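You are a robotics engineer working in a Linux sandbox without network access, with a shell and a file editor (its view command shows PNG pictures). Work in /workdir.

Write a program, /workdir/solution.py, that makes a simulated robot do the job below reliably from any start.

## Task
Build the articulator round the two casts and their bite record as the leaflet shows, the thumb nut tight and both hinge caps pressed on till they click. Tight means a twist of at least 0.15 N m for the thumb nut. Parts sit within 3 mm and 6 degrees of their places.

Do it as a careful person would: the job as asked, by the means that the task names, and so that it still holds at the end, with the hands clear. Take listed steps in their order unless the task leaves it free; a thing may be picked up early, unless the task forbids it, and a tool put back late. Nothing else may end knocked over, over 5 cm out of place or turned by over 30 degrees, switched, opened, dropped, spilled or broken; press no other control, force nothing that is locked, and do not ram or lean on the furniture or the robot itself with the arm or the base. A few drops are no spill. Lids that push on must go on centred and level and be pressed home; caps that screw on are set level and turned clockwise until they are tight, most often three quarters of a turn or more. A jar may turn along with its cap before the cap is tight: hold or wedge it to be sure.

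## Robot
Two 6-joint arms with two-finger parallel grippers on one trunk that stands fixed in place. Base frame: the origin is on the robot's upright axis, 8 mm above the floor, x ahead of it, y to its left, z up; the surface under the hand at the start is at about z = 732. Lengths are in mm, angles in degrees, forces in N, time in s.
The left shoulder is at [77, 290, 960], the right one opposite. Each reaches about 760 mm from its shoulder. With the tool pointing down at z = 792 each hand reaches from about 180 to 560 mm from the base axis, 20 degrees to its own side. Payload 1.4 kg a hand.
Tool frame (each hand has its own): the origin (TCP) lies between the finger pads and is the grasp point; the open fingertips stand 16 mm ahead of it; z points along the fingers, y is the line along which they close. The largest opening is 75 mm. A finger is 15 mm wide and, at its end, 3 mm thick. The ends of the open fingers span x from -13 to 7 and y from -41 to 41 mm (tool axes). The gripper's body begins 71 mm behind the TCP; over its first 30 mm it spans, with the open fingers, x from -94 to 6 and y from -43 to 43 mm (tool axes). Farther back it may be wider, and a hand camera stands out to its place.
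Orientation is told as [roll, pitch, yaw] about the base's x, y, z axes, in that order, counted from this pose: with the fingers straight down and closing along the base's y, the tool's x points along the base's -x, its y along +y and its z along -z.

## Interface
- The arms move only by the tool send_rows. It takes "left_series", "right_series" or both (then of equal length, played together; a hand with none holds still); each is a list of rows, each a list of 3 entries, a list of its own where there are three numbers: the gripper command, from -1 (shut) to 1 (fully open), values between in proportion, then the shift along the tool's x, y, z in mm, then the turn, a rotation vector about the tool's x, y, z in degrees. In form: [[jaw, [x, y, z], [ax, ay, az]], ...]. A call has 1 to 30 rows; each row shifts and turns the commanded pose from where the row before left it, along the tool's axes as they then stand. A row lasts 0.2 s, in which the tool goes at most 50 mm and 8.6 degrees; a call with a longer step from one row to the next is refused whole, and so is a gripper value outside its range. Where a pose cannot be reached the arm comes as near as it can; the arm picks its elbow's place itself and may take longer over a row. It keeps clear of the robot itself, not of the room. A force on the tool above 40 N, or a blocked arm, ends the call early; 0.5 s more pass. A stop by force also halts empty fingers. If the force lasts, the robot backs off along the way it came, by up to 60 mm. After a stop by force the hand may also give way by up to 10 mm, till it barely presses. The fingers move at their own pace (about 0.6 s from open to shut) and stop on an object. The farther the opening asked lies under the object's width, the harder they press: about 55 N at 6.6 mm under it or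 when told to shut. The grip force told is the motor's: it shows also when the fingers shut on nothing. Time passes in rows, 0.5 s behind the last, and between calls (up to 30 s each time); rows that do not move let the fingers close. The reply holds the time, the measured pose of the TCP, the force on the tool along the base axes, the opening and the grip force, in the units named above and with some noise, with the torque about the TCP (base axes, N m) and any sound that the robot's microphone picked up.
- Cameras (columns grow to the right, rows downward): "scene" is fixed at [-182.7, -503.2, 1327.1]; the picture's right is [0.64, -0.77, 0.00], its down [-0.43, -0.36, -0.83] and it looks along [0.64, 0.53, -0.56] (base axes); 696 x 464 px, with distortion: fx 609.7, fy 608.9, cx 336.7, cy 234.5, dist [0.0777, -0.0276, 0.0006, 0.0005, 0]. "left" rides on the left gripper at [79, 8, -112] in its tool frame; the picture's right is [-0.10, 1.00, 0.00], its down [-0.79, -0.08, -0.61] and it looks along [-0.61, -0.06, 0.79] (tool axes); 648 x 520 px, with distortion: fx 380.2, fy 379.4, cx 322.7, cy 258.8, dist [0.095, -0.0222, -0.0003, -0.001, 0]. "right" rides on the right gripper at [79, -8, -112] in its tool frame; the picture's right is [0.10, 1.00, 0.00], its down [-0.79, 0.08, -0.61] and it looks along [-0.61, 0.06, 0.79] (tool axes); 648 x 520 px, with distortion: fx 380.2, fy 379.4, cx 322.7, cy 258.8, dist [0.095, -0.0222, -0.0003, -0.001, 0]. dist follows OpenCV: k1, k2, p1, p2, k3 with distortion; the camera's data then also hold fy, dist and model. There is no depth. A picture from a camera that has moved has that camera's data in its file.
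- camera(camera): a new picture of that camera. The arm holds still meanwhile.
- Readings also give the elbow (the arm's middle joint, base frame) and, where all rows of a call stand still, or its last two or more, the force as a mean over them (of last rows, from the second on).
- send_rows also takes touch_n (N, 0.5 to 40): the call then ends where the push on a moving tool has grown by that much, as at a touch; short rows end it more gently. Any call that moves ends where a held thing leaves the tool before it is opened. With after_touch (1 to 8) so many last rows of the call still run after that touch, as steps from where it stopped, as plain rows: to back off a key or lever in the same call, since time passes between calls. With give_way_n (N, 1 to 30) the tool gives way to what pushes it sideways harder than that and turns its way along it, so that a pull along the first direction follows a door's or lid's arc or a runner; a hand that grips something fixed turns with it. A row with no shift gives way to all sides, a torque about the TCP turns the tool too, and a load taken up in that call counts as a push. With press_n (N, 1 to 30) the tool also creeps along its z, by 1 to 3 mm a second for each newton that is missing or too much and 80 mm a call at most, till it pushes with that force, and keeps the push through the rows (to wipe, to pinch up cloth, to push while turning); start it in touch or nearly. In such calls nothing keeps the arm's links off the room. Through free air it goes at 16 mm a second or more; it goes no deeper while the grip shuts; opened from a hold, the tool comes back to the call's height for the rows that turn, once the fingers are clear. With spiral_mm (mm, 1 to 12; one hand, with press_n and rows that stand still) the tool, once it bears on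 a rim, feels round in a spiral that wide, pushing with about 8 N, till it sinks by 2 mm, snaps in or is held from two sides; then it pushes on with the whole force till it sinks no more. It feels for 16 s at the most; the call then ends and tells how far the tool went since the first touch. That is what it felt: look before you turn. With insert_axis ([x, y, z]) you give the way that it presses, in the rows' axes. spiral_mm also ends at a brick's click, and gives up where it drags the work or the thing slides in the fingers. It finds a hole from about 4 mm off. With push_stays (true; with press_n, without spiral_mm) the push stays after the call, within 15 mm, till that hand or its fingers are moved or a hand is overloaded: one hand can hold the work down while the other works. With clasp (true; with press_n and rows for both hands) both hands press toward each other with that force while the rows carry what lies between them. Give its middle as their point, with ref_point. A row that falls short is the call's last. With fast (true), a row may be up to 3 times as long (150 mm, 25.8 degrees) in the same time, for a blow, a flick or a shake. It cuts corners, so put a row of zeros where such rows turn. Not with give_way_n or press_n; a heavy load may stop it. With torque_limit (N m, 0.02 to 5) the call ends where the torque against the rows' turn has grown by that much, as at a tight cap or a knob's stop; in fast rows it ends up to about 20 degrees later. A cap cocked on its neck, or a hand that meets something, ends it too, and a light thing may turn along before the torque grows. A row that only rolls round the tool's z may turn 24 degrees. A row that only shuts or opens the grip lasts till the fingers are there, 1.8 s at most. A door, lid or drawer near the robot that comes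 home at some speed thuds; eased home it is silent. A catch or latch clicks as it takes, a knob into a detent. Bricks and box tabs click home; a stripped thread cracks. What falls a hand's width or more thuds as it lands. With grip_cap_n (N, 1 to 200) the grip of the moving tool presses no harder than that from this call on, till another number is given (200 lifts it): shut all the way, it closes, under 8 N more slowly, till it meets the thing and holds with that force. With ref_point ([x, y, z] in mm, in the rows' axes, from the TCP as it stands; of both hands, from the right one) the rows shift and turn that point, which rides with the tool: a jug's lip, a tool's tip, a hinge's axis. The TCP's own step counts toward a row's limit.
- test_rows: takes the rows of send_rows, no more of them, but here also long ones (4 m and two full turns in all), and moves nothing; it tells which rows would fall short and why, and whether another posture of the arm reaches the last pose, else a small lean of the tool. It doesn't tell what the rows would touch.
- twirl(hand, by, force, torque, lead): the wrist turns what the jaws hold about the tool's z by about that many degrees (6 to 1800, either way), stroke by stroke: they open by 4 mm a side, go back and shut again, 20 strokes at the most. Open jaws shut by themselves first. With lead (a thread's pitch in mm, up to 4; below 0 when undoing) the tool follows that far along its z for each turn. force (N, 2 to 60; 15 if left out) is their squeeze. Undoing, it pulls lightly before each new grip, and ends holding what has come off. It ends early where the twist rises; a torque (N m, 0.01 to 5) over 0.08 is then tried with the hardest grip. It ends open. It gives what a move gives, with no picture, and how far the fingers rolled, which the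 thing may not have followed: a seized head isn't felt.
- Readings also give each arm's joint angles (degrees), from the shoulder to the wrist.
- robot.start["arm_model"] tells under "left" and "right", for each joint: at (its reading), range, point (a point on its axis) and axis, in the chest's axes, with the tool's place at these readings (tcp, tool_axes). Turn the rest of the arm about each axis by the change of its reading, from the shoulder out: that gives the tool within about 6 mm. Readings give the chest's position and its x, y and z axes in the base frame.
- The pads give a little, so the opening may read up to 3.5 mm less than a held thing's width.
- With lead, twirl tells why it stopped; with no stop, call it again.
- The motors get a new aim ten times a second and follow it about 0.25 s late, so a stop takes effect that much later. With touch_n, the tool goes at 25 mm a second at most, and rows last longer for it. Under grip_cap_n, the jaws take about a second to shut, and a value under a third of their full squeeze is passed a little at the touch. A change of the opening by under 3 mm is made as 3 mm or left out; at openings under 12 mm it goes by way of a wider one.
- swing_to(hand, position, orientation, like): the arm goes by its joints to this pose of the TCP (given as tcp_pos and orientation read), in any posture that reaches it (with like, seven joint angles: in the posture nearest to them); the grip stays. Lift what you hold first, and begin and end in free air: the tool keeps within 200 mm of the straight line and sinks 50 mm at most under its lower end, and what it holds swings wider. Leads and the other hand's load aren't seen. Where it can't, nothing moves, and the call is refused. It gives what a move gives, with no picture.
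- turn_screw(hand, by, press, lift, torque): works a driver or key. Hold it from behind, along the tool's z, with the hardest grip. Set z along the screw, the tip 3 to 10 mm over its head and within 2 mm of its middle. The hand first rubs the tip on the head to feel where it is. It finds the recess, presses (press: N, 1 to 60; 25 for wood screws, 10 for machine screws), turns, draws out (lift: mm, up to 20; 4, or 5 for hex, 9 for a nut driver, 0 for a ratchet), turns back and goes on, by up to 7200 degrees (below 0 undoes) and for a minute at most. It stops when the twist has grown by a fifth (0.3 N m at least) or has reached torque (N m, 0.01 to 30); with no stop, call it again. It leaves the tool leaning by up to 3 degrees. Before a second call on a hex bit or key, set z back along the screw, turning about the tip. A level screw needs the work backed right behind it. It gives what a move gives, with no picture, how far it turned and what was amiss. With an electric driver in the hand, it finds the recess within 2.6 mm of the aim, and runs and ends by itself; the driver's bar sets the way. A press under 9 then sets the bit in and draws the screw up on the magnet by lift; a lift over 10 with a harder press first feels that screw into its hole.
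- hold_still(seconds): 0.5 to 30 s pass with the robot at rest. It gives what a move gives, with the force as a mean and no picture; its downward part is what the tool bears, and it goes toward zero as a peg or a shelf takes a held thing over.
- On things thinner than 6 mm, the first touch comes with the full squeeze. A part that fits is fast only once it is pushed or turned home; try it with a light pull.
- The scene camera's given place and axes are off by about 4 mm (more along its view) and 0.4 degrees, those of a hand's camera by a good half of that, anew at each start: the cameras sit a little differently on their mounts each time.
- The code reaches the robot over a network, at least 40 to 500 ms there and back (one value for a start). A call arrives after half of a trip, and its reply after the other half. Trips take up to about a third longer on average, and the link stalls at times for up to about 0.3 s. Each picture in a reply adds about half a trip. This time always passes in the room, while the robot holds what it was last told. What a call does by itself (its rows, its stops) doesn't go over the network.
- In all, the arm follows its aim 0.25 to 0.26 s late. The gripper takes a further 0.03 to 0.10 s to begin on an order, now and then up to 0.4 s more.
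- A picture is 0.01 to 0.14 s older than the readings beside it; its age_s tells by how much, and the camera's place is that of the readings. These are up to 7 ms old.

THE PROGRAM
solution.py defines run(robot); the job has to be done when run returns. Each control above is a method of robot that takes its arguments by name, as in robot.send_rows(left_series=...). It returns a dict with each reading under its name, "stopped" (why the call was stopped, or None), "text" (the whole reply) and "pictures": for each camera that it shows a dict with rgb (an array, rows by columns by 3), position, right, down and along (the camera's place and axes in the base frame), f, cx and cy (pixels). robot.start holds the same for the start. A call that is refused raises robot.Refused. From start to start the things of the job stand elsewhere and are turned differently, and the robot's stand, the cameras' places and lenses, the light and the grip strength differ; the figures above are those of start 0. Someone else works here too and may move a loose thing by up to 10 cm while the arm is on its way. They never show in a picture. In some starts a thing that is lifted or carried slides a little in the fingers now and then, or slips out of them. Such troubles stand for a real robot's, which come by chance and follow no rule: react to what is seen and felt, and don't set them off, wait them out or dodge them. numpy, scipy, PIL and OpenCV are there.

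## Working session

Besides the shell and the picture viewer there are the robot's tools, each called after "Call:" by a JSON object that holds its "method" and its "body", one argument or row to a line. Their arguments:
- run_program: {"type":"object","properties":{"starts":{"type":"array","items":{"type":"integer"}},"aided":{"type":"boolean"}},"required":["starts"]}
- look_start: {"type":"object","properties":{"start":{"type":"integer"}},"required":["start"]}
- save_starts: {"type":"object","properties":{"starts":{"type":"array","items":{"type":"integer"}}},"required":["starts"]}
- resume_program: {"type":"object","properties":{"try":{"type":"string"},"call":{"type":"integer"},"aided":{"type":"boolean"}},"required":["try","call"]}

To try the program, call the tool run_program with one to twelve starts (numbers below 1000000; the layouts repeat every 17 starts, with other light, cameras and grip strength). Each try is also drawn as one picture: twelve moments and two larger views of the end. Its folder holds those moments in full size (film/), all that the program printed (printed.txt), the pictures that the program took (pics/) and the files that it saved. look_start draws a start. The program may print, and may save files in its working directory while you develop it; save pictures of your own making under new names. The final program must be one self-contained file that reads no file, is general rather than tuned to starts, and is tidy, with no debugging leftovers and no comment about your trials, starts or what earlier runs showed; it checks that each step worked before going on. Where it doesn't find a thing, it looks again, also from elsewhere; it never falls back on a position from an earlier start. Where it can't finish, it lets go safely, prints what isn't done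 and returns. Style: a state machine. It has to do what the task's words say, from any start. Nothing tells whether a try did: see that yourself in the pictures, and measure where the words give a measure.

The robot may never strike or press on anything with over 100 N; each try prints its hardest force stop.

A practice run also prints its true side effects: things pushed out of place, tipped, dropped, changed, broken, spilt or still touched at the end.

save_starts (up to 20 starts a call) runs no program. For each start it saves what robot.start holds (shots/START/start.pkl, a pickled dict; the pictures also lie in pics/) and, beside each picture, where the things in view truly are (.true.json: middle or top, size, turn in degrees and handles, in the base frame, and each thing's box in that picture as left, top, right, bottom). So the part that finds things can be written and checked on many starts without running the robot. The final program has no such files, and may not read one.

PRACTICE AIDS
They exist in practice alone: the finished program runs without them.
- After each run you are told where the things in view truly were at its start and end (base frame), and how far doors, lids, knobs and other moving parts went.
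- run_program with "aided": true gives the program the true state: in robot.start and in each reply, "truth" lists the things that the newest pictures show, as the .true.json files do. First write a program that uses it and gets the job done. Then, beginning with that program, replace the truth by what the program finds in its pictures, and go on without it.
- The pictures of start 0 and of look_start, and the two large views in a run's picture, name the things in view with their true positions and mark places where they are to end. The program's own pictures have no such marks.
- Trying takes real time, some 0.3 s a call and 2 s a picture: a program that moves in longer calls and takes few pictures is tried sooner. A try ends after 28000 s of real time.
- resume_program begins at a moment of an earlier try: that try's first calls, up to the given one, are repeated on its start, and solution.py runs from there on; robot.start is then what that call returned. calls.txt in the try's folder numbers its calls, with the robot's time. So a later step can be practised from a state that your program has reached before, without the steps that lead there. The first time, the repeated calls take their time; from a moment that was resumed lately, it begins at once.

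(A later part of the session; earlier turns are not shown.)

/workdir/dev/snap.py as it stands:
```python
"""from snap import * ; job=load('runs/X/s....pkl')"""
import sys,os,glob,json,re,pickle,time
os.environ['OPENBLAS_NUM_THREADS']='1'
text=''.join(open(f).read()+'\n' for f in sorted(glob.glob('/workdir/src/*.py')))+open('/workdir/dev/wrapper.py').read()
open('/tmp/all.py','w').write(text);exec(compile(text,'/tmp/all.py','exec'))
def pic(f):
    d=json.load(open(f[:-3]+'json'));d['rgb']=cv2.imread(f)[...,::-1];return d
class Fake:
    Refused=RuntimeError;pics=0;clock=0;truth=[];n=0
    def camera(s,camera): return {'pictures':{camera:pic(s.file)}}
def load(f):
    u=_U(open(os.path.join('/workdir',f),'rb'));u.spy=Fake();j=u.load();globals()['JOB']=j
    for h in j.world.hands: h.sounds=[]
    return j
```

```bash
cd /workdir && cat src/c_parts.py src/d_view.py
```

```text
# ---------------------------------------------------------------------------
# The gripper
# ---------------------------------------------------------------------------

WIDE_OPEN, HALF_OPEN, SPARE_OPENING = 75.0, 42.0, 16.0
PAD = np.array([0.0, 0.0, 10.0])
FINGER_OUTER = np.array([(6.0, 2.8, 14.3), (6.16, 7.53, -12.72), (6.4, 23.14, -50.6)])
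FINGER_INNER = np.array([(5.4, 0.03, 14.46), (-5.13, 0.0, 14.52), (-18.7, 0.08, -0.82), (-45.8, 1.96, -30.6)])
FINGER_SECTIONS = ((15, -5.3, 0, 2.8), (-13, -30, 0.5, 7.5), (-55, -69, 2, 25), (-70, -84, 2, 25))


def finger_outlines(gap):
    shape = Shape(1.5)
    for side in (1, -1):
        outer, inner = ((line + [0, gap / 2, 0]) * [1, side, 1] for line in (FINGER_OUTER, FINGER_INNER))
        toward = unit(np.array([79, -side * gap / 2, -100.0]))
        tip = np.array([outer[0] + [0, 0.6 * side, 0.58], inner[0] + [0, -0.6 * side, 0.58]])
        shape.contour(outer, [0, side, 0], toward).contour(tip, UP, toward, 3).contour(inner, [0, -side, 0], toward)
    return shape


@functools.lru_cache(maxsize=None)
def gripper_shape(gap):
    shape = Shape()
    for side in (1, -1):
        for pair in zip(FINGER_SECTIONS, FINGER_SECTIONS[1:]):
            shape.solid([(x, side * (gap / 2 + y), z) for z, back, *ys in pair for x in (6.2, back) for y in ys])
    return shape.solid(list(itertools.product((-94, 6), (-50, 50), (-100, -67))))


# ---------------------------------------------------------------------------
# The parts. Each has its origin under its middle, x toward the hinge, z up
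# ---------------------------------------------------------------------------

CAST = mirrored([(28.5, 29), (-1.5, 29), (-22.5, 19), (-28.5, 0)])
TEETH_OUTSIDE = mirrored([(18, 26.9), (0, 23.2), (-14, 17.7), (-20.7, 8), (-22.3, 0)])
TEETH_INSIDE = mirrored([(17, 15), (0, 11), (-10, 8), (-15, 4), (-17, 0)])


def frame_shape():
    shape = Shape(3).prism(rectangle(47.6, 84, 74), 3.2, 28, 1.9, foot=0.7)
    shape.prism(rectangle(-30, 48.6, 36), 3.2, 18.3, 1.9, foot=0.7)
    shape.prism(rectangle(-84, -29, 20), 3.2, 18.4, 1.9, foot=0.7)
    shape.hole(rectangle(-12.3, 29.3, 16.45), 18.3, 0.3, 1.6).hole(circle(9.7, -63.1), 18.4, 0.3, 1.7)
    for y in (55.1, -55.1):
        shape.hole(rectangle(57.5, 74.1, 6.5, y), 28, 0.3, 1.5)
    return shape


def incisal_table_shape():
    shape = Shape(shade=6.9).prism(circle(15), 7, 22, 1).prism(circle(9), 0, 7, top=0, crease=0.5)
    return shape.hole(circle(7.9), 22, 0.3).hole(circle(4.9), 22, 0.3, 3.2)


def plate_shape():
    shape = Shape(2, "blue", 7.9).prism(rectangle(-27, 27, 27), 8, 20, 1.7)
    shape.prism(rectangle(-20, 20, 16), 0, 8, 1, top=0, side=0.3, foot=0.3, crease=1)
    return shape.hole(rectangle(-18.7, 18.7, 14.5), 20, 0.3, 1.8)


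def with_teeth(shape, roots, tips):
    for a, b, c, d in zip(TEETH_OUTSIDE, TEETH_OUTSIDE[1:], TEETH_INSIDE, TEETH_INSIDE[1:]):
        shape.solid([(*corner, z) for corner in (a, b, c, d) for z in (roots, tips)])
        a, b = np.r_[a, tips], np.r_[b, tips]
        shape.edge(a, b, np.sign(tips - roots) * UP, np.cross(unit(b - a), UP), 2.6, 0, 0.3)
    return shape


def lower_cast_shape():
    shape = Shape(2, "yellow", 7.9).prism(CAST, 8, 23.4, 0.5, crease=0.5)
    return with_teeth(shape.prism(rectangle(-18, 18, 14), 0, 8, top=0, side=0.3, foot=0.3, crease=1), 23.4, 39.1)


def record_shape():
    outline = mirrored([(24, 31.4), (-0.3, 27.1), (-17, 18.2), (-23.9, 7.3)])
    return Shape(2, "purple").prism(outline, 0, 11, 0.1, crease=0.2)


def upper_cast_shape():
    shape = with_teeth(Shape(2, "green", 16).prism(CAST, 16.5, 36, 0.5, crease=0.5), 16.5, 0)
    shape.prism(circle(2.95, 0.6, n=16), 46, 59.6, foot=0, top=0.3, side=0.3)
    return shape.prism(circle(3, 19.6, n=16), 41.6, 42.6, foot=0, side=0, top=0.2, crease=1)


def post_shape():
    shape = Shape().prism(rectangle(-11, 11, 9), 20, 96, 1.3, crease=0.5, foot=0.5)
    shape.prism(rectangle(-8, 8, 6), 0, 20, 0.5, top=0, side=0.5, foot=0.3)
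    angles = np.linspace(-1.05, 1.05, 8)
    for side in (1, -1):
        shape.prism(side * 9 * np.c_[np.cos(angles), np.sin(angles)], 96, 112, foot=0, top=0.3, side=0.6)
    return shape


def arm_shape():
    shape = Shape().prism(rectangle(-75, 60, 13), 0.6, 12, 1.6, foot=0.5, crease=0.5)
    shape.prism(rectangle(59.2, 75, 45), 0, 12, 1.6, foot=0.5, crease=0.5)
    for ends in ((45, 67), (-67, -45)):
        shape.prism(circle(3.8, n=16), *ends, top=0.3, side=0.3, foot=0.3, crease=0, at=pose((67, 0, 6), rot("x", -90)))
    for radius, x in ((3.85, 29), (3.85, 10), (4.5, -61.7)):
        shape.hole(circle(radius, x, n=16), 12, 1.5)
    return shape


def nut_shape():
    return Shape().prism(circle(12.3), 0, 13.3).hole(circle(11.35), 14.4).hole(circle(3.15, n=16), 14.4, 1)


def cap_shape():
    return Shape(2, "red").prism(circle(13.9), 0, 14.9, 0.6, crease=0).hole(circle(9.2), 0, 1, 0.1, -UP)


def pin_shape():
    shape = Shape().prism(circle(8.9), 94, 114, 0.8, crease=0)
    return shape.prism(circle(4, n=16), 0, 95, top=0, foot=0, side=0.7)


def leaflet_shape():
    board = pose((-96, 0, 2), rot("y", -60))
    shape = Shape(8).prism(rectangle(0, 297, 210), -3.5, 0, crease=0, at=board)
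    lines = [[(x, -201, 0), (x, 201, 0)] for x in (7.5, 93, 180, 266.5)]
    lines += [[(7.5, y, 0), (266.5, y, 0)] for y in (-201, -101, 0, 101, 201)]
    for line in lines:
        shape.contour(apply(board, line), [1, 1, 1], board[:3, 2], 0.5)
    return shape.prism(rectangle(-90, 96, 200), 0, 3, top=0, side=0, foot=0)


@dataclass(frozen=True)
class Grip:
    """The fingers close across the part, turned by yaw, at x, on a band round the height level; their tips go down to low."""
    width: float
    level: float
    low: float
    x: float = 0.0
    yaw: float = 0.0
    cost: float = 0.0

    @property
    def opening(self):
        return min(self.width + SPARE_OPENING, WIDE_OPEN)


def both_ways(*grips):
    return tuple(replace(grip, yaw=grip.yaw + turn) for grip in grips for turn in (0, 180))


@dataclass(frozen=True, eq=False)
class Kind:
    shape: Shape
    colour: str = None
    period: float = 360.0       # the turn after which it looks the same; ROUND for any turn
    grips: tuple = ()
    squeeze: float = 25.0       # N
    mouth: float = 8.0          # how far above its seat it first meets what takes it
    lead: tuple = (0, 0, 0)     # the point of it that goes in first
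    proud: float = 3.5          # how far above its seat it may stand when it is let go
    reversible: bool = False    # whether it is the same upside down
    twins: tuple = ()           # other poses in which it looks nearly the same

    def stances(self):
        """The different ways in which it can lie on the bench, upright first."""
        turns = [rot("z", yaw) @ rot("x", flip) for yaw in np.arange(0, 360, self.period)
                 for flip in ((0, 180) if self.reversible else (0,))]
        downs = [-UP]
        for down in self.shape.footings:
            if cdist([turn @ down for turn in turns], downs).min() > 0.15:
                downs.append(down)
        return [self.shape.lying(rot("y", np.degrees(np.arccos(-z))) @ rot("z", -np.degrees(np.arctan2(y, x))))
                for x, y, z in downs]

    def yaws(self, stance, step):
        return np.arange(0, self.period if abs(stance[2, 2]) > 0.999 else 360, step)


ROUND = 15.0
FRAME = Kind(frame_shape(), "black")
LEAFLET = Kind(leaflet_shape(), twins=(upright(0, 100.5, 0, 0), upright(0, -100.5, 0, 0)))
STAND = Kind(Shape(3, "wood").prism(rectangle(-25, 25, 75), 0.2, 30, 1.5), "wood", 180)
INCISAL_TABLE = Kind(incisal_table_shape(), "ivory", ROUND, (Grip(30, 14.5, 10),), mouth=7)
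PLATE = Kind(plate_shape(), "blue", 180, (Grip(54, 14, 10.5), Grip(54, 14, 10.5, yaw=90, cost=0.3)),
             twins=(upright(0, 0, 0, 90),))
LOWER_CAST = Kind(lower_cast_shape(), "yellow", 360, both_ways(Grip(58, 16, 11, x=7), Grip(57, 16, 11, yaw=90, cost=1)), 35)
RECORD = Kind(record_shape(), "purple", 360, both_ways(Grip(48, 5.5, 2.2, yaw=90), Grip(59, 5.5, 2.2, x=8, cost=1)),
              15, 3.5, proud=1.8, reversible=True)
UPPER_CAST = Kind(upper_cast_shape(), "green", 360, both_ways(Grip(58, 26, 20, x=7), Grip(57, 26, 20, yaw=90, cost=1)),
                  35, 3.5, proud=1.8)
POST = Kind(post_shape(), None, 180, (Grip(18, 78, 72), Grip(22, 78, 72, yaw=90)), 40, 20, proud=8)
ARM = Kind(arm_shape(), None, 360, both_ways(Grip(26, 6, 2.5, x=19)), 50, 24, (10, 0, 0), 3.2, reversible=True)
NUT = Kind(nut_shape(), "brass", ROUND, (Grip(24, 7, 3),), 35, 12, proud=8.5, reversible=True)
CAP = Kind(cap_shape(), "red", ROUND, (Grip(27, 7.5, 3.5),), 30, 8, proud=4.2)
PIN = Kind(pin_shape(), None, ROUND, (Grip(18, 104, 97),), 35, 88, proud=5)

# The leaflet's steps: each part's name and kind, its seat on the frame, and what it goes onto.
STEPS = (
    ("incisal table", INCISAL_TABLE, (-63, 0, 10.3), "frame"),
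    ("mounting plate", PLATE, (8.8, 0, 10), "frame"),
    ("lower cast", LOWER_CAST, (8.5, 0, 22), "mounting plate"),
    ("bite record", RECORD, (6, 0, 58.5), "lower cast"),
    ("upper cast", UPPER_CAST, (8.5, 0, 65.5), "bite record"),
    ("left post", POST, (66, 55, 8), "frame"),
    ("right post", POST, (66, -55, 8), "frame"),
    ("arm", ARM, (-1, 0, 102), "upper cast"),
    ("thumb nut", NUT, (9, 0, 114), "upper cast"),
    ("left cap", CAP, (66, 55, 115.3), "left post"),
    ("right cap", CAP, (66, -55, 115.3), "right post"),
    ("incisal pin", PIN, (-63, 0, 26), "arm"),
)
IN_STAND = {"left post": (0, 50, 10), "right post": (0, -50, 10), "incisal pin": (0, 0, 5)}


# ---------------------------------------------------------------------------
# Pictures, and fitting a shape's edges to them
# ---------------------------------------------------------------------------

HUES = {"blue": (220, 16, 0.45, 1), "yellow": (42, 12, 0.33, 0.66), "purple": (288, 24, 0.33, 1), "red": (3, 12, 0.5, 1),
        "green": (122, 38, 0.15, 0.5), "brass": (40, 12, 0.62, 1), "wood": (29, 8, 0.38, 0.7), "ivory": (33, 20, 0.08, 0.18)}
VIVID = (2.2 * np.eye(3) - 1.2 / 3).astype(np.float32)
EDGE_VARIANCE = 4.0
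CHANCE = 0.4        # how well an edge is matched where it speaks neither for a pose nor against it
SEARCH_PAD = 100


def ramp(values, zero, one):
    return np.clip((values - zero) / (one - zero), 0, 1)


def padded(image, value):
    return cv2.copyMakeBorder(image, *[SEARCH_PAD] * 4, cv2.BORDER_CONSTANT, value=value)


def edge_maps(image):
    """How clearly an edge runs through each pixel, for eight directions."""
    smooth = cv2.GaussianBlur(cv2.transform(image, VIVID), (0, 0), 0.8)
    total = np.ones((1, 3))
    dx, dy = (cv2.Sobel(smooth, cv2.CV_32F, *d) for d in ((1, 0), (0, 1)))
    xx, xy, yy = (cv2.transform(product, total) for product in (dx * dx, dx * dy, dy * dy))
    strength = xx + yy + 3 * (16 + 0.027 * cv2.transform(smooth, total)) ** 2
    cosine, sine, maps = (xx - yy) / strength, 2 * xy / strength, []
    for angle in np.arange(8) * np.pi / 4:
        aligned = np.maximum(cv2.addWeighted(cosine, np.cos(angle), sine, np.sin(angle), 0), 0)
        maps.append(padded(cv2.blur(cv2.dilate(aligned * aligned * aligned, np.ones((3, 3))), (3, 3)), 0.2))
    return maps


def direction_bins(normals):
    return np.round(np.arctan2(normals[:, 1], normals[:, 0]) / np.pi * 8).astype(int) % 8


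class View:
    """One picture. All points are in the camera's own axes."""

    def __init__(self, picture):
        self.rgb = np.ascontiguousarray(picture["rgb"])
        self.height, self.width = self.rgb.shape[:2]
        self.focal = np.array([picture["f"], picture.get("fy", picture["f"])])
        self.centre = np.array([picture["cx"], picture["cy"]])
        self.dist = np.array(picture.get("dist", np.zeros(5)), float)
        axes = np.column_stack([picture[k] for k in ("right", "down", "along")])
        self.told = pose(picture["position"], Rotation.from_matrix(axes).as_matrix())
        self.image = cv2.GaussianBlur(self.rgb.astype(np.float32), (0, 0), 0.6)
        self.colours, self.explained = {}, np.zeros(self.rgb.shape[:2], np.uint8)

    def tones(self):
        """Hue, saturation and brightness, with the bench as the neutral colour of brightness 1."""
        pixels = self.image[::6, ::6].reshape(-1, 3)
        plain = pixels[(pixels.min(1) > 0.75 * pixels.max(1)) & (pixels[:, 1] > 0.6 * np.percentile(pixels, 85))]
        bench = np.median(plain if len(plain) > 50 else pixels, 0) + 1
        return cv2.split(cv2.cvtColor(cv2.GaussianBlur(self.image, (0, 0), 0.6) / bench, cv2.COLOR_RGB2HSV))

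    def colour(self, name):
        """How well each pixel matches a colour, from 0 to 1."""
        if name not in self.colours:
            hue, saturation, brightness = self.tones
            if name == "black":
                match = ramp(brightness, 0.6, 0.4) * ramp(saturation * brightness, 0.16, 0.08)
            else:
                middle, width, least, most = HUES[name]
                match = (ramp(np.abs(wrap(hue - middle)), 1.5 * width, 0.7 * width) * ramp(brightness, 0.15, 0.3)
                         * ramp(saturation, 0.6 * least, least) * ramp(saturation, most + 0.12, most))
            if name == "ivory":
                match = np.maximum(match * ramp(brightness, 0.5, 0.7), ramp(brightness, 1.1, 1.4) * ramp(saturation, 0.35, 0.25))
            self.colours[name] = match.astype(np.float32)
        return self.colours[name]

    def edges(self):
        return edge_maps(self.image)

    def explain(self, mask):
        """The edges under the mask belong to known things, and from now on speak for no other."""
        self.explained = mask
        self.edges = [np.minimum(layer, 1 - 0.7 * padded(mask, 0), dtype=np.float32) for layer in self.edges]

    def project(self, points):
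        x, y = (points[..., i] / np.maximum(points[..., 2], 1.0) for i in (0, 1))
        k1, k2, p1, p2 = self.dist[:4]
        r2 = np.minimum(x * x + y * y, 2.0)
        gain = 1 + k1 * r2 + k2 * r2 * r2
        return np.stack([x * gain + 2 * p1 * x * y + p2 * (r2 + 2 * x * x),
                         y * gain + p1 * (r2 + 2 * y * y) + 2 * p2 * x * y], -1) * self.focal + self.centre

    def rays(self, pixels):
        flat = ((np.asarray(pixels, float) - self.centre) / self.focal).reshape(-1, 1, 2)
        flat = cv2.undistortPoints(flat, np.eye(3), self.dist).reshape(-1, 2)
        return unit(np.c_[flat, np.ones(len(flat))])

    def inside(self, pixels, margin=4):
        return ((pixels > margin) & (pixels < np.array([self.width, self.height]) - 1 - margin)).all(-1)

    def sample(self, pixels, image=None):
        image = self.image if image is None else image
        return cv2.remap(image, pixels.astype(np.float32), None, cv2.INTER_LINEAR, borderMode=cv2.BORDER_REPLICATE)


class Outline:
    """The edges of a shape as they should show in a view, and the steps of colour found across them."""

    def __init__(self, view, shape, at, screens=(), reach=6):
        points, tangents, outward, weight, contour = shape.seen_from(inverse(at)[:3, 3])
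        placed = apply(at, points)
        keep = view.inside(view.project(placed)) & (placed[:, 2] > 20)
        beside = placed + 0.008 * placed[:, 2:] * (outward @ at[:3, :3].T)
        tested = np.vstack([placed - 1.5 * unit(placed), beside - 3.5 * unit(beside)])
        keep &= ~hidden(screens, np.zeros(3), tested).reshape(2, -1).any(0)
        self.view, self.points, self.weight, self.contour = view, points[keep], weight[keep], contour[keep]
        self.seen = weight[contour & keep].sum() / weight[contour].sum()
        self.pixels = view.project(placed[keep])
        along = view.project(apply(at, self.points + 0.5 * tangents[keep])) - self.pixels
        self.normals = unit(along)[:, ::-1] * [1, -1]
        out = view.project(apply(at, self.points + 0.5 * outward[keep])) - self.pixels
        self.normals *= np.where((self.normals * out).sum(1) < 0, -1, 1)[:, None]
        self.length = norm(along) * 2 * shape.spacing
        if reach and len(self.points) > 8:
            self.find_steps(unit(along), reach, shape.colour)

    def find_steps(self, along, reach, colour):
        offsets = np.arange(-reach - 2, reach + 2.01, 0.5)
        line = self.pixels[:, None] + offsets[:, None] * self.normals[:, None]
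        profile = sum(self.view.sample(line + k * along[:, None]) for k in (-1.5, 0, 1.5)) / 3
        step = norm((profile[:, 4:] - profile[:, :-4]) @ VIVID)
        before, here, after = step[:, :-2], step[:, 1:-1], step[:, 2:]
        peak = (here >= before) & (here > after)
        where = offsets[3:-3] + 0.25 * (after - before) / np.maximum(2 * here - before - after, 1e-6)
        contrast = here / (5.0 + 0.02 * profile[:, 3:-3].mean(2))
        strength = np.where(peak, np.clip(contrast - 0.8, 0, None), 0)
        if colour:
            match = self.view.sample(line, self.view.colour(colour))
            change = np.abs(match[:, 6:] - match[:, :-6])
            strength[self.contour] *= (0.1 + 1.5 * change).clip(0, 1)[self.contour]
        best = np.argsort(-strength, 1)[:, :4]
        self.strength = np.take_along_axis(strength, best, 1)
        self.steps = np.where(self.strength > 0, np.take_along_axis(where, best, 1), 99.0)

    def misses(self, at, scale):
        """For each sample the distance in pixels to its likeliest step, and how clear that step is."""
        moved = ((self.view.project(apply(at, self.points)) - self.pixels) * self.normals).sum(1)
        miss = self.steps - moved[:, None]
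        best = np.argmax(np.sqrt(self.strength) / (1 + (miss / (1.0 + scale)) ** 2) ** 2, 1)[:, None]
        strength = np.take_along_axis(self.strength, best, 1)[:, 0]
        return np.take_along_axis(miss, best, 1)[:, 0], strength ** 2 / (strength ** 2 + 1.0)

    def slopes(self, at):
        """Pixels that each sample moves along its normal per unit twist of the shape."""
        placed = apply(at, self.points)
        here = self.view.project(placed)
        slope = np.stack([((self.view.project(placed + 0.1 * at[:3, i]) - here) * self.normals).sum(1) / 0.1
                          for i in range(3)], 1)
        return np.c_[slope, np.cross(self.points, slope)]

    def variants(self, at, doubt):
        """The pixels that the doubt spans, and poses within it that change the outline's form, not just its place."""
        root = np.linalg.cholesky(doubt)
        slopes = self.slopes(at) @ root
        warps = slopes - self.normals @ np.linalg.lstsq(self.normals, slopes, rcond=None)[0]
        _, sizes, modes = np.linalg.svd(warps / np.sqrt(len(warps)), full_matrices=False)
        counts = np.minimum(1.3 * sizes[:3], (4, 2, 1)).astype(int)
        steps = np.array(list(itertools.product(*(np.arange(-n, n + 1) * 2 / size for n, size in zip(counts, sizes)))))
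        return np.percentile(norm(slopes), 85), [at @ from_twist(root @ (step @ modes[:3])) for step in steps[norm(steps) < 2.7]]


class Fit:
    """A shape's pose in a view, from a guess and that guess's covariance (a twist in the shape's axes)."""

    def __init__(self, view, shape, guess, doubt, screens=(), reach=6, start=None):
        self.at = guess if start is None else start
        self.score = self.seen = self.support = self.merit = self.evidence = 0.0
        self.information, self.pull = np.zeros((6, 6)), np.zeros(6)
        prior = np.linalg.inv(doubt)
        scale = reach / 2
        while True:
            self.outline = outline = Outline(view, shape, self.at, screens, max(3, round(2 * scale)))
            if len(outline.points) <= 8:
                return
            slopes = outline.slopes(self.at)
            last = scale < 0.8
            for _ in range(5):
                miss, clear = outline.misses(self.at, scale)
                weight = outline.weight * clear * np.minimum(outline.length, 6) / EDGE_VARIANCE
                weight = weight / (1 + (miss / (1.5 * scale)) ** 2) ** 2
                self.information, pull = slopes.T @ (weight[:, None] * slopes), slopes.T @ (weight * miss)
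                trust = min(1.0, 1.0 / scale ** 2)
                step = np.linalg.solve(trust * self.information + prior,
                                       trust * pull - prior @ to_twist(inverse(guess) @ self.at))
                self.at = self.at @ from_twist(step)
                self.pull = pull - self.information @ step
                scale = max(0.7, scale * 0.85)
            if last:
                break
        miss, clear = outline.misses(self.at, scale)
        share = outline.weight * outline.contour
        self.seen = outline.seen
        self.support = (share * clear * (np.abs(miss) < 1.3)).sum()
        self.score = self.support / max(share.sum(), 1e-6)
        stray = to_twist(inverse(guess) @ self.at)
        matched = clear / (1 + (miss / 1.3) ** 4)
        self.merit = np.average(matched, weights=outline.weight) - 0.002 * min(stray @ prior @ stray, 50)
        telling = np.minimum(matched - CHANCE, 1 - view.sample(outline.pixels[None], view.explained)[0])
        self.evidence = telling @ (np.sqrt(outline.weight) * np.minimum(outline.length, 6))


def screens_of(shape, at):
    """A shape's solids in the axes that its pose is given in."""
    back = inverse(at)
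    return [planes @ back for planes in shape.solids]


def slide_scores(view, outline, reach, colour):
    """How well the outline matches the picture's edges and colour, slid up to reach pixels each way in steps of two."""
    def window(image, pixel):
        x, y = pixel
        return image[y - reach:y + reach + 1:2, x - reach:x + reach + 1:2]

    chosen = np.flatnonzero(outline.contour)
    chosen = chosen[::max(1, len(chosen) // 90)]
    pixels, normals, weight = outline.pixels[chosen] + SEARCH_PAD, outline.normals[chosen], outline.weight[chosen]
    on, inner, outer = (np.round(pixels + k * normals).astype(int) for k in (0, -3, 3))
    score = sum(w * window(view.edges[b], p) for w, b, p in zip(weight, direction_bins(normals), on))
    if colour:
        match = padded(view.colour(colour), 0.3)
        score = 0.5 * score + sum(w * (0.5 * window(match, a) - 0.25 * window(match, b)) for w, a, b in zip(weight, inner, outer))
    return score / weight.sum()


def search(view, shape, guesses, screens=(), reach=24, colour=None, keep=1):
    """Slides each guess over the picture; gives the best (score, pose)."""
    shifts, found = np.arange(-reach, reach + 1, 2), []
    penalty = 0.05 * (shifts[:, None] ** 2 + shifts ** 2) / reach ** 2
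    for guess in guesses:
        outline = Outline(view, shape, guess, screens, None)
        if outline.contour.sum() >= 10:
            score = slide_scores(view, outline, reach, colour) - penalty
            row, column = np.unravel_index(np.argmax(score), score.shape)
            middle = outline.pixels[outline.contour].mean(0)
            before, after = view.rays([middle, middle + [shifts[column], shifts[row]]])
            found.append((float(score[row, column]), from_twist(np.r_[0, 0, 0, np.cross(before, after)]) @ guess))
    return sorted(found, key=lambda item: -item[0])[:keep]
```

```bash
cd /workdir && cat dev/wrapper.py dev/story.sh dev/drops.py dev/truth.py; ls dev
```

```text
# ---- development wrapper: logging only ----
import pickle, time, traceback, io, os
np.set_printoptions(suppress=True, linewidth=220, precision=2)
RESUME = None
_log = []
_T0 = time.process_time()
def log(*a):
    _log.append(' '.join(('%.2f' % x if isinstance(x, float) else str(x)) for x in a))
def tw(a):
    return to_twist(a) * [1, 1, 1, 57.3, 57.3, 57.3]
class Spy:
    def __init__(s, robot):
        s.r = robot; s.start = robot.start; s.Refused = robot.Refused; s.n = 0; s.pics = 0; s.calls = []; s.truth = {}; s.clock = 0; s.last = robot.start
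    def __getattr__(s, name):
        f = getattr(s.r, name)
        def g(**k):
            try: rep = f(**k)
            except s.Refused as e:
                log('   REFUSED', name, e); raise
            s.n += 1; s.pics += name == 'camera'
            s.calls.append((name, k, {a: b for a, b in rep.items() if a != 'pictures'}))
            if name == 'camera': s.truth = rep.get('truth', [])
            if 'clock' in rep: s.clock = rep['clock']; s.last = rep
            odd = {a: b for a, b in rep.items() if b and not a.startswith(('left_', 'right_', 'chest', 'left joints', 'right joints')) and a not in ('text', 'truth', 'pictures', 'clock')}
            if odd: log('   #%d' % s.n, name, odd)
            return rep
        return g
_study = Sight.study; _fit = Sight.fit; _learn = Sight.learn; _track = Sight.track
def study(s):
    s.fits = {}; s.learned = {}; t = time.process_time()
    before = {x: (x.found, s.belief.expect(s.camera, x)[0]) for x in s.world.things if x.parent}
    _study(s); out = s.confirmed
    spy = s.world.robot
    im = (255 * (s.view.rgb[..., ::-1] / 255.) ** .8).astype(np.uint8); im = cv2.resize(im, None, fx=1.5, fy=1.5, interpolation=cv2.INTER_CUBIC)
    words = []
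    for x, f in {**s.fits, **s.learned}.items():
        if f.seen < 0.2: continue
        words.append('%s%s %d/%d' % ('' if x in out else '!', ('+' if x in out and not before.get(x, [0])[0] else '') + x.name[0] + x.name.split()[-1][:3], f.score * 100, f.seen * 100))
        o = f.outline; miss, clear = o.misses(f.at, .7)
        for p, m, c in zip(s.view.project(apply(f.at, o.points)), miss, clear):
            q = (p + .5) * 1.5 - .5
            cv2.circle(im, (int(q[0] * 16), int(q[1] * 16)), 9, ((0, 255, 0) if x in out else (0, 255, 255)) if abs(m) < 1 and c > .3 else (0, 0, 255), -1, cv2.LINE_AA, 4)
    cv2.imwrite('v%04d.jpg' % spy.n, im[::-1, ::-1], [cv2.IMWRITE_JPEG_QUALITY, 88])
    log('  look #%d p%d %s %.1fs' % (spy.n, spy.pics, s.hand.name[0], time.process_time() - t), ', '.join(words))
    for x in (s.world.frame, JOB.part):
        if x in out and x in before: log('      surprise', x.name, tw(inverse(before[x][1]) @ s.belief.expect(s.camera, x)[0]))
    if JOB.part and JOB.part.kind is NUT and not JOB.held and JOB.part.parent is s.world.frame: log('      NUT', *[tw(inverse(s.world.frame.placed @ x.seat) @ x.placed).round(1) for x in (JOB.part, s.world.named['arm'], s.world.named['upper cast'], s.world.named['bite record'])])
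    if JOB.held: log('      to target', tw(inverse(JOB.target) @ JOB.part.placed))
    return out
def fit(s, thing, *a):
    f = _fit(s, thing, *a)
    if not a: s.fits[thing] = f
    return f
def learn(s, thing, f):
    s.learned[thing] = f; return _learn(s, thing, f)
Sight.study, Sight.fit, Sight.learn = study, fit, learn
_creep = Hand.creep; _follow = Hand.follow; _jaws = Hand.set_jaws
D6 = np.array([1, 1, 1, 57.3, 57.3, 57.3])
def creep(s, goal, point, push=0.0, free=True, **k):
    a = s.missing(goal, point) * D6; q = s.joints; _creep(s, goal, point, push, free, **k)
    log('    creep #%d' % s.robot.n, a.round(1), '->', (s.missing(goal, point) * D6).round(1), 'dq', (s.joints - q).round(2), 'F', s.reading('ft_force'), *(['push %.1f h %.2f' % (push, JOB.height)] if JOB.held and not free else []))
def follow(s, path, *a, **k):
    _follow(s, path, *a, **k)
    if len(path) > 2: log('    follow #%d' % s.robot.n, s.name[0], len(path), s.tool.placed[:3, 3].round(0), 'q', s.joints.round(0), 'err', s.joints - path[-1], 'load', s.load, 'fr', s.friction)
_send = Hand.send
def send(s, c, **k):
    import sys
    who = sys._getframe(2).f_code.co_name; a = s.tool.placed; _send(s, c, **k)
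    if who in ('tighten', 'press'): log('    %s #%d' % (who, s.robot.n), 'moved', (-s.missing(a, PAD) * D6).round(1), 'lag6 %.2f' % (s.command - s.joints - s.load)[5], 'F', s.reading('ft_force'), 'T', s.reading('torque'), s.gap)
Hand.send = send
def jaws(s, *a, **k):
    _jaws(s, *a, **k); log('    jaws #%d' % s.robot.n, a, s.gap, s.reading('grip_force'), 'F', s.reading('ft_force'))
Hand.creep, Hand.follow, Hand.set_jaws = creep, follow, jaws
_CONST = lambda: {k: v for k, v in globals().items() if isinstance(v, (Kind, type)) and getattr(v, '__module__', None) == Kind.__module__}
class _P(pickle.Pickler):
    def persistent_id(s, o):
        if isinstance(o, Spy): return 'robot'
        if not hasattr(s, 'ids'):
            s.ids = {id(v): k for k, v in _CONST().items()}; s.ids.update({id(v.shape): k + '.shape' for k, v in _CONST().items() if isinstance(v, Kind)})
        return s.ids.get(id(o))
class _U(pickle.Unpickler):
    def persistent_load(s, k): return s.spy if k == 'robot' else eval(k)
def snapshot(job, name):
    for h in job.world.hands: h.reply = {k: v for k, v in h.reply.items() if k != 'pictures'}
    with open('s%04d_%s.pkl' % (job.robot.n, name), 'wb') as f: _P(f, 1).dump(job)
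def _state(name):
    f = getattr(Job, name)
    @functools.wraps(f)
    def g(s):
        log('%s %s #%d t=%.0f cpu=%.0f' % (name.upper(), s.part.name if s.part else '', s.robot.n, s.robot.clock, time.process_time() - _T0))
        if name in SNAP: snapshot(s, name)
        try: out = f(s)
        except Exception as e:
            log('  SETBACK', repr(e)); raise
        finally: open('log.txt', 'w').write('\n'.join(_log) + '\n')
        if name in ('plan', 'look_ahead', 'make_room') and out == s.approach: log('   ', s.part.name, s.move.hand.name, s.move.grip, 'tilt %.0f cost %.1f' % (s.move.tilt, s.move.cost), 'stopover' if s.move.stopover else '')
        if name in ('make_room', 'press') and s.touch: log('    touch', s.touch.hand.name, 'cost %.1f lean %.0f' % (s.touch.cost, 180 - tilt_of(s.touch.attitude)), s.touch.shift)
        if name in ('search', 'draw') and s.part.parent: log('    now', s.part.found, s.part.middle, 'tilt %.0f' % tilt_of(s.part.placed))
        if name == 'verify': log('    seat error', tw(inverse(s.world.frame.placed @ s.part.seat) @ s.part.placed))
        if name in ('survey', 'finish'):
            for x in s.world.things: log('   ', x.name, x.found, x.done, x.middle.round(1), '%.1f %.1f' % (wrap(yaw_of(x.placed) - 90), tilt_of(x.placed)))
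            if name == 'finish':
                for x in s.world.parts: log('    MISFIT', x.name, tw(inverse(s.world.place_of(x)) @ x.placed).round(1))
            log('    bench', s.world.bench.placed[2, 3])
        return out
    setattr(Job, name, g)
SNAP = ('choose', 'search', 'lift', 'insert', 'tighten', 'recover', 'inspect')
STATES = 'prepare survey search look_again choose look_ahead make_room draw turn_back bring plan approach grip lift carry insert true_up release verify reach_nut grip_nut straighten_cast slacken tighten open_nut centre_arm press check_cap put_down recover inspect finish'.split()
def run(robot):
    global JOB
    for n in STATES:
        if hasattr(Job, n): _state(n)
    spy = Spy(robot); pickle.dump({k: v for k, v in robot.start.items() if k != 'pictures'}, open('start.pkl', 'wb'))
    try:
        if RESUME:
            u = _U(open(RESUME, 'rb')); u.spy = spy; JOB = u.load()
            n, name = os.path.basename(RESUME)[1:-4].split('_', 1); spy.n = int(n)
            JOB.prepare = getattr(JOB, name)
        else: JOB = Job(spy)
        JOB.run()
    except Exception: log(traceback.format_exc()); print(traceback.format_exc()[-700:])
    open('log.txt', 'w').write('\n'.join(_log) + '\n'); pickle.dump(spy.calls, open('calls.pkl', 'wb'))
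    print('calls %d pics %d clock %.0f cpu %.0f' % (spy.n, spy.pics, spy.clock, time.process_time() - _T0))
#!/bin/bash
# story.sh run [pattern]: compact list of plans, searches and setbacks
grep -E "^(SEARCH|TURN_BACK|DRAW)|SETBACK|  now |cost [0-9]" /workdir/runs/$1/log.txt | sed -E 's/Grip\(width=([0-9]+).*yaw=([0-9.]+), cost=[0-9.]+\)/w\1 y\2/; s/ t=[0-9]+ cpu/ cpu/; s/SETBACK Setback/!!/; s/ +/ /g' | cut -c1-90 | uniq -c | sed -E 's/^ +1 //' | tr '\n' '|'; echo
"""list of the drop cases of run 024: (run, call, part name, [(call, hand, file, truth)])"""
from snap import *
TRUE={'incisal table':'incisal table','mounting plate':'mounting plate','lower cast':'yellow lower cast','bite record':'bite record','upper cast':'green upper cast','left post':'fork post','right post':'fork post','arm':'articulator arm','thumb nut':'thumb nut','left cap':'hinge cap','right cap':'hinge cap','incisal pin':'incisal pin'}
def sights(f,limit=2):
    """replays the calls after a snapshot; yields (job, Sight, truth list, call)"""
    d=os.path.dirname(f);n=int(os.path.basename(f)[1:5]);calls=pickle.load(open(d+'/calls.pkl','rb'))
    first=int(open(d+'/log.txt').readline().split('#')[1].split()[0])
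    files=[f for f in sorted(glob.glob(d+'/pics/*.png'),key=lambda f:int(os.path.basename(f).split('_')[0])) if '/000_' not in f]
    files=files[-sum(c[0]=='camera' for c in calls):]
    j=load(f);w=j.world;k=sum(c[0]=='camera' for c in calls[:n-first]);got=0
    for i,(what,a,rep) in list(enumerate(calls))[n-first:]:
        w.robot.n=first+i+1
        if what!='camera': getattr(w,a.get('hand') or ('left' if 'left_series' in a else 'right')).take(rep);continue
        w.robot.file=files[k];k+=1;h=getattr(w,a['camera']);yield j,Sight(w,h,h.picture()),rep.get('truth',[]),first+i+1
        got+=1
        if got==limit: return
"""python3 dev/truth.py run [from [to]] : true poses of parts on the frame (frame axes, minus nominal), printed when they change; 'end' = last only"""
import pickle,sys,numpy as np
NOM={'incisal table':(-62.5,0,7),'mounting plate':(9,0,6),'yellow lower cast':(8.5,0,29),'bite record':(6,0,50),'green upper cast':(8.5,0,82),'fork post':(66,55,51),'articulator arm':(-1,0,94),'thumb nut':(9,0,107),'hinge cap':(66,55,109),'incisal pin':(-62.5,0,69)}
def states(run):
    calls=pickle.load(open(f'/workdir/runs/{run}/calls.pkl','rb'));fr=None;st={}
    first=int(open(f'/workdir/runs/{run}/log.txt').readline().split('#')[1].split()[0])
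    for i,(n,k,r) in enumerate(calls):
        if n!='camera' or 'truth' not in r: continue
        for t in r['truth']:
            if t['name']=='articulator frame': fr=t
        if not fr: continue
        a=np.radians(fr['yaw']+90);R=np.array([[np.cos(a),np.sin(a),0],[-np.sin(a),np.cos(a),0],[0,0,1]])
        for t in r['truth']:
            if t['name'] not in NOM: continue
            p=R@(np.array(t['centre'])-fr['centre']);nom=np.array(NOM[t['name']],float);name=t['name'].split()[-1][:3] if 'cast' not in t['name'] else t['name'].split()[1][:3]
            if nom[1]: name=('L' if p[1]>0 else 'R')+name;nom[1]*=np.sign(p[1])
            per=180 if name[-3:] in('pos','pla') else 360
            if np.linalg.norm(p-nom)<14: st[name]=(*np.round(p-nom).astype(int).tolist(),0 if name[-3:] in('tab','nut','cap','pin') else int((t['yaw']-fr['yaw']+per/2)%per-per/2),int(t['tilt']))
        st['frame']=(*[int(v) for v in fr['centre']],int(fr['yaw']),0)
        yield first+i+1,dict(st)
fmt=lambda k,v:'%s %d,%d,%d%s%s'%(k,*v[:3],' y%d'%v[3] if v[3] else '',' t%d'%v[4] if v[4] else '')
if __name__=='__main__':
    if sys.argv[1]=='end':
        for run in sys.argv[2:]:
            run=run.rstrip('/').split('/')[-1];n,st=list(states(run))[-1];print(run,' | '.join(fmt(k,v) for k,v in st.items() if k!='frame'))
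    else:
        a,b=(list(map(int,sys.argv[2:]))+[9999])[:2] if len(sys.argv)>2 else (0,9999);old={}
        for n,st in states(sys.argv[1]):
            if not a<=n<=b: continue
            ch=[fmt(k,v) for k,v in st.items() if old.get(k)!=v];old=st
            if ch: print(n,' | '.join(ch))
base0.py
build.py
calib.py
closeups.py
collect.py
crop.py
drops.py
ed.py
fall_test.py
fit_arm.py
fit_finger.py
fit_frame.py
fit_leaf.py
fit_parts.py
frameP.json
framefits.pkl
hunt_dbg.py
hunt_plan.py
hunt_test.py
joints.py
layouts.pkl
layouts.py
lib.py
loc_all.py
loc_test.py
mont.py
nut.py
partsP.json
plan_test.py
plate.py
plot.py
py
replay.py
snap.py
story.sh
survey_test.py
tools.py
truth.py
v0049.jpg
v0051.jpg
v0057.jpg
v0068.jpg
v0070.jpg
v0072.jpg
v0073.jpg
v0075.jpg
v0076.jpg
v0077.jpg
v0079.jpg
v0080.jpg
v0082.jpg
wrapper.py
x_drop.py
x_fine.py
x_nut.py
x_nut2.py
x_nut3.py
x_res.py
x_slip.py
```

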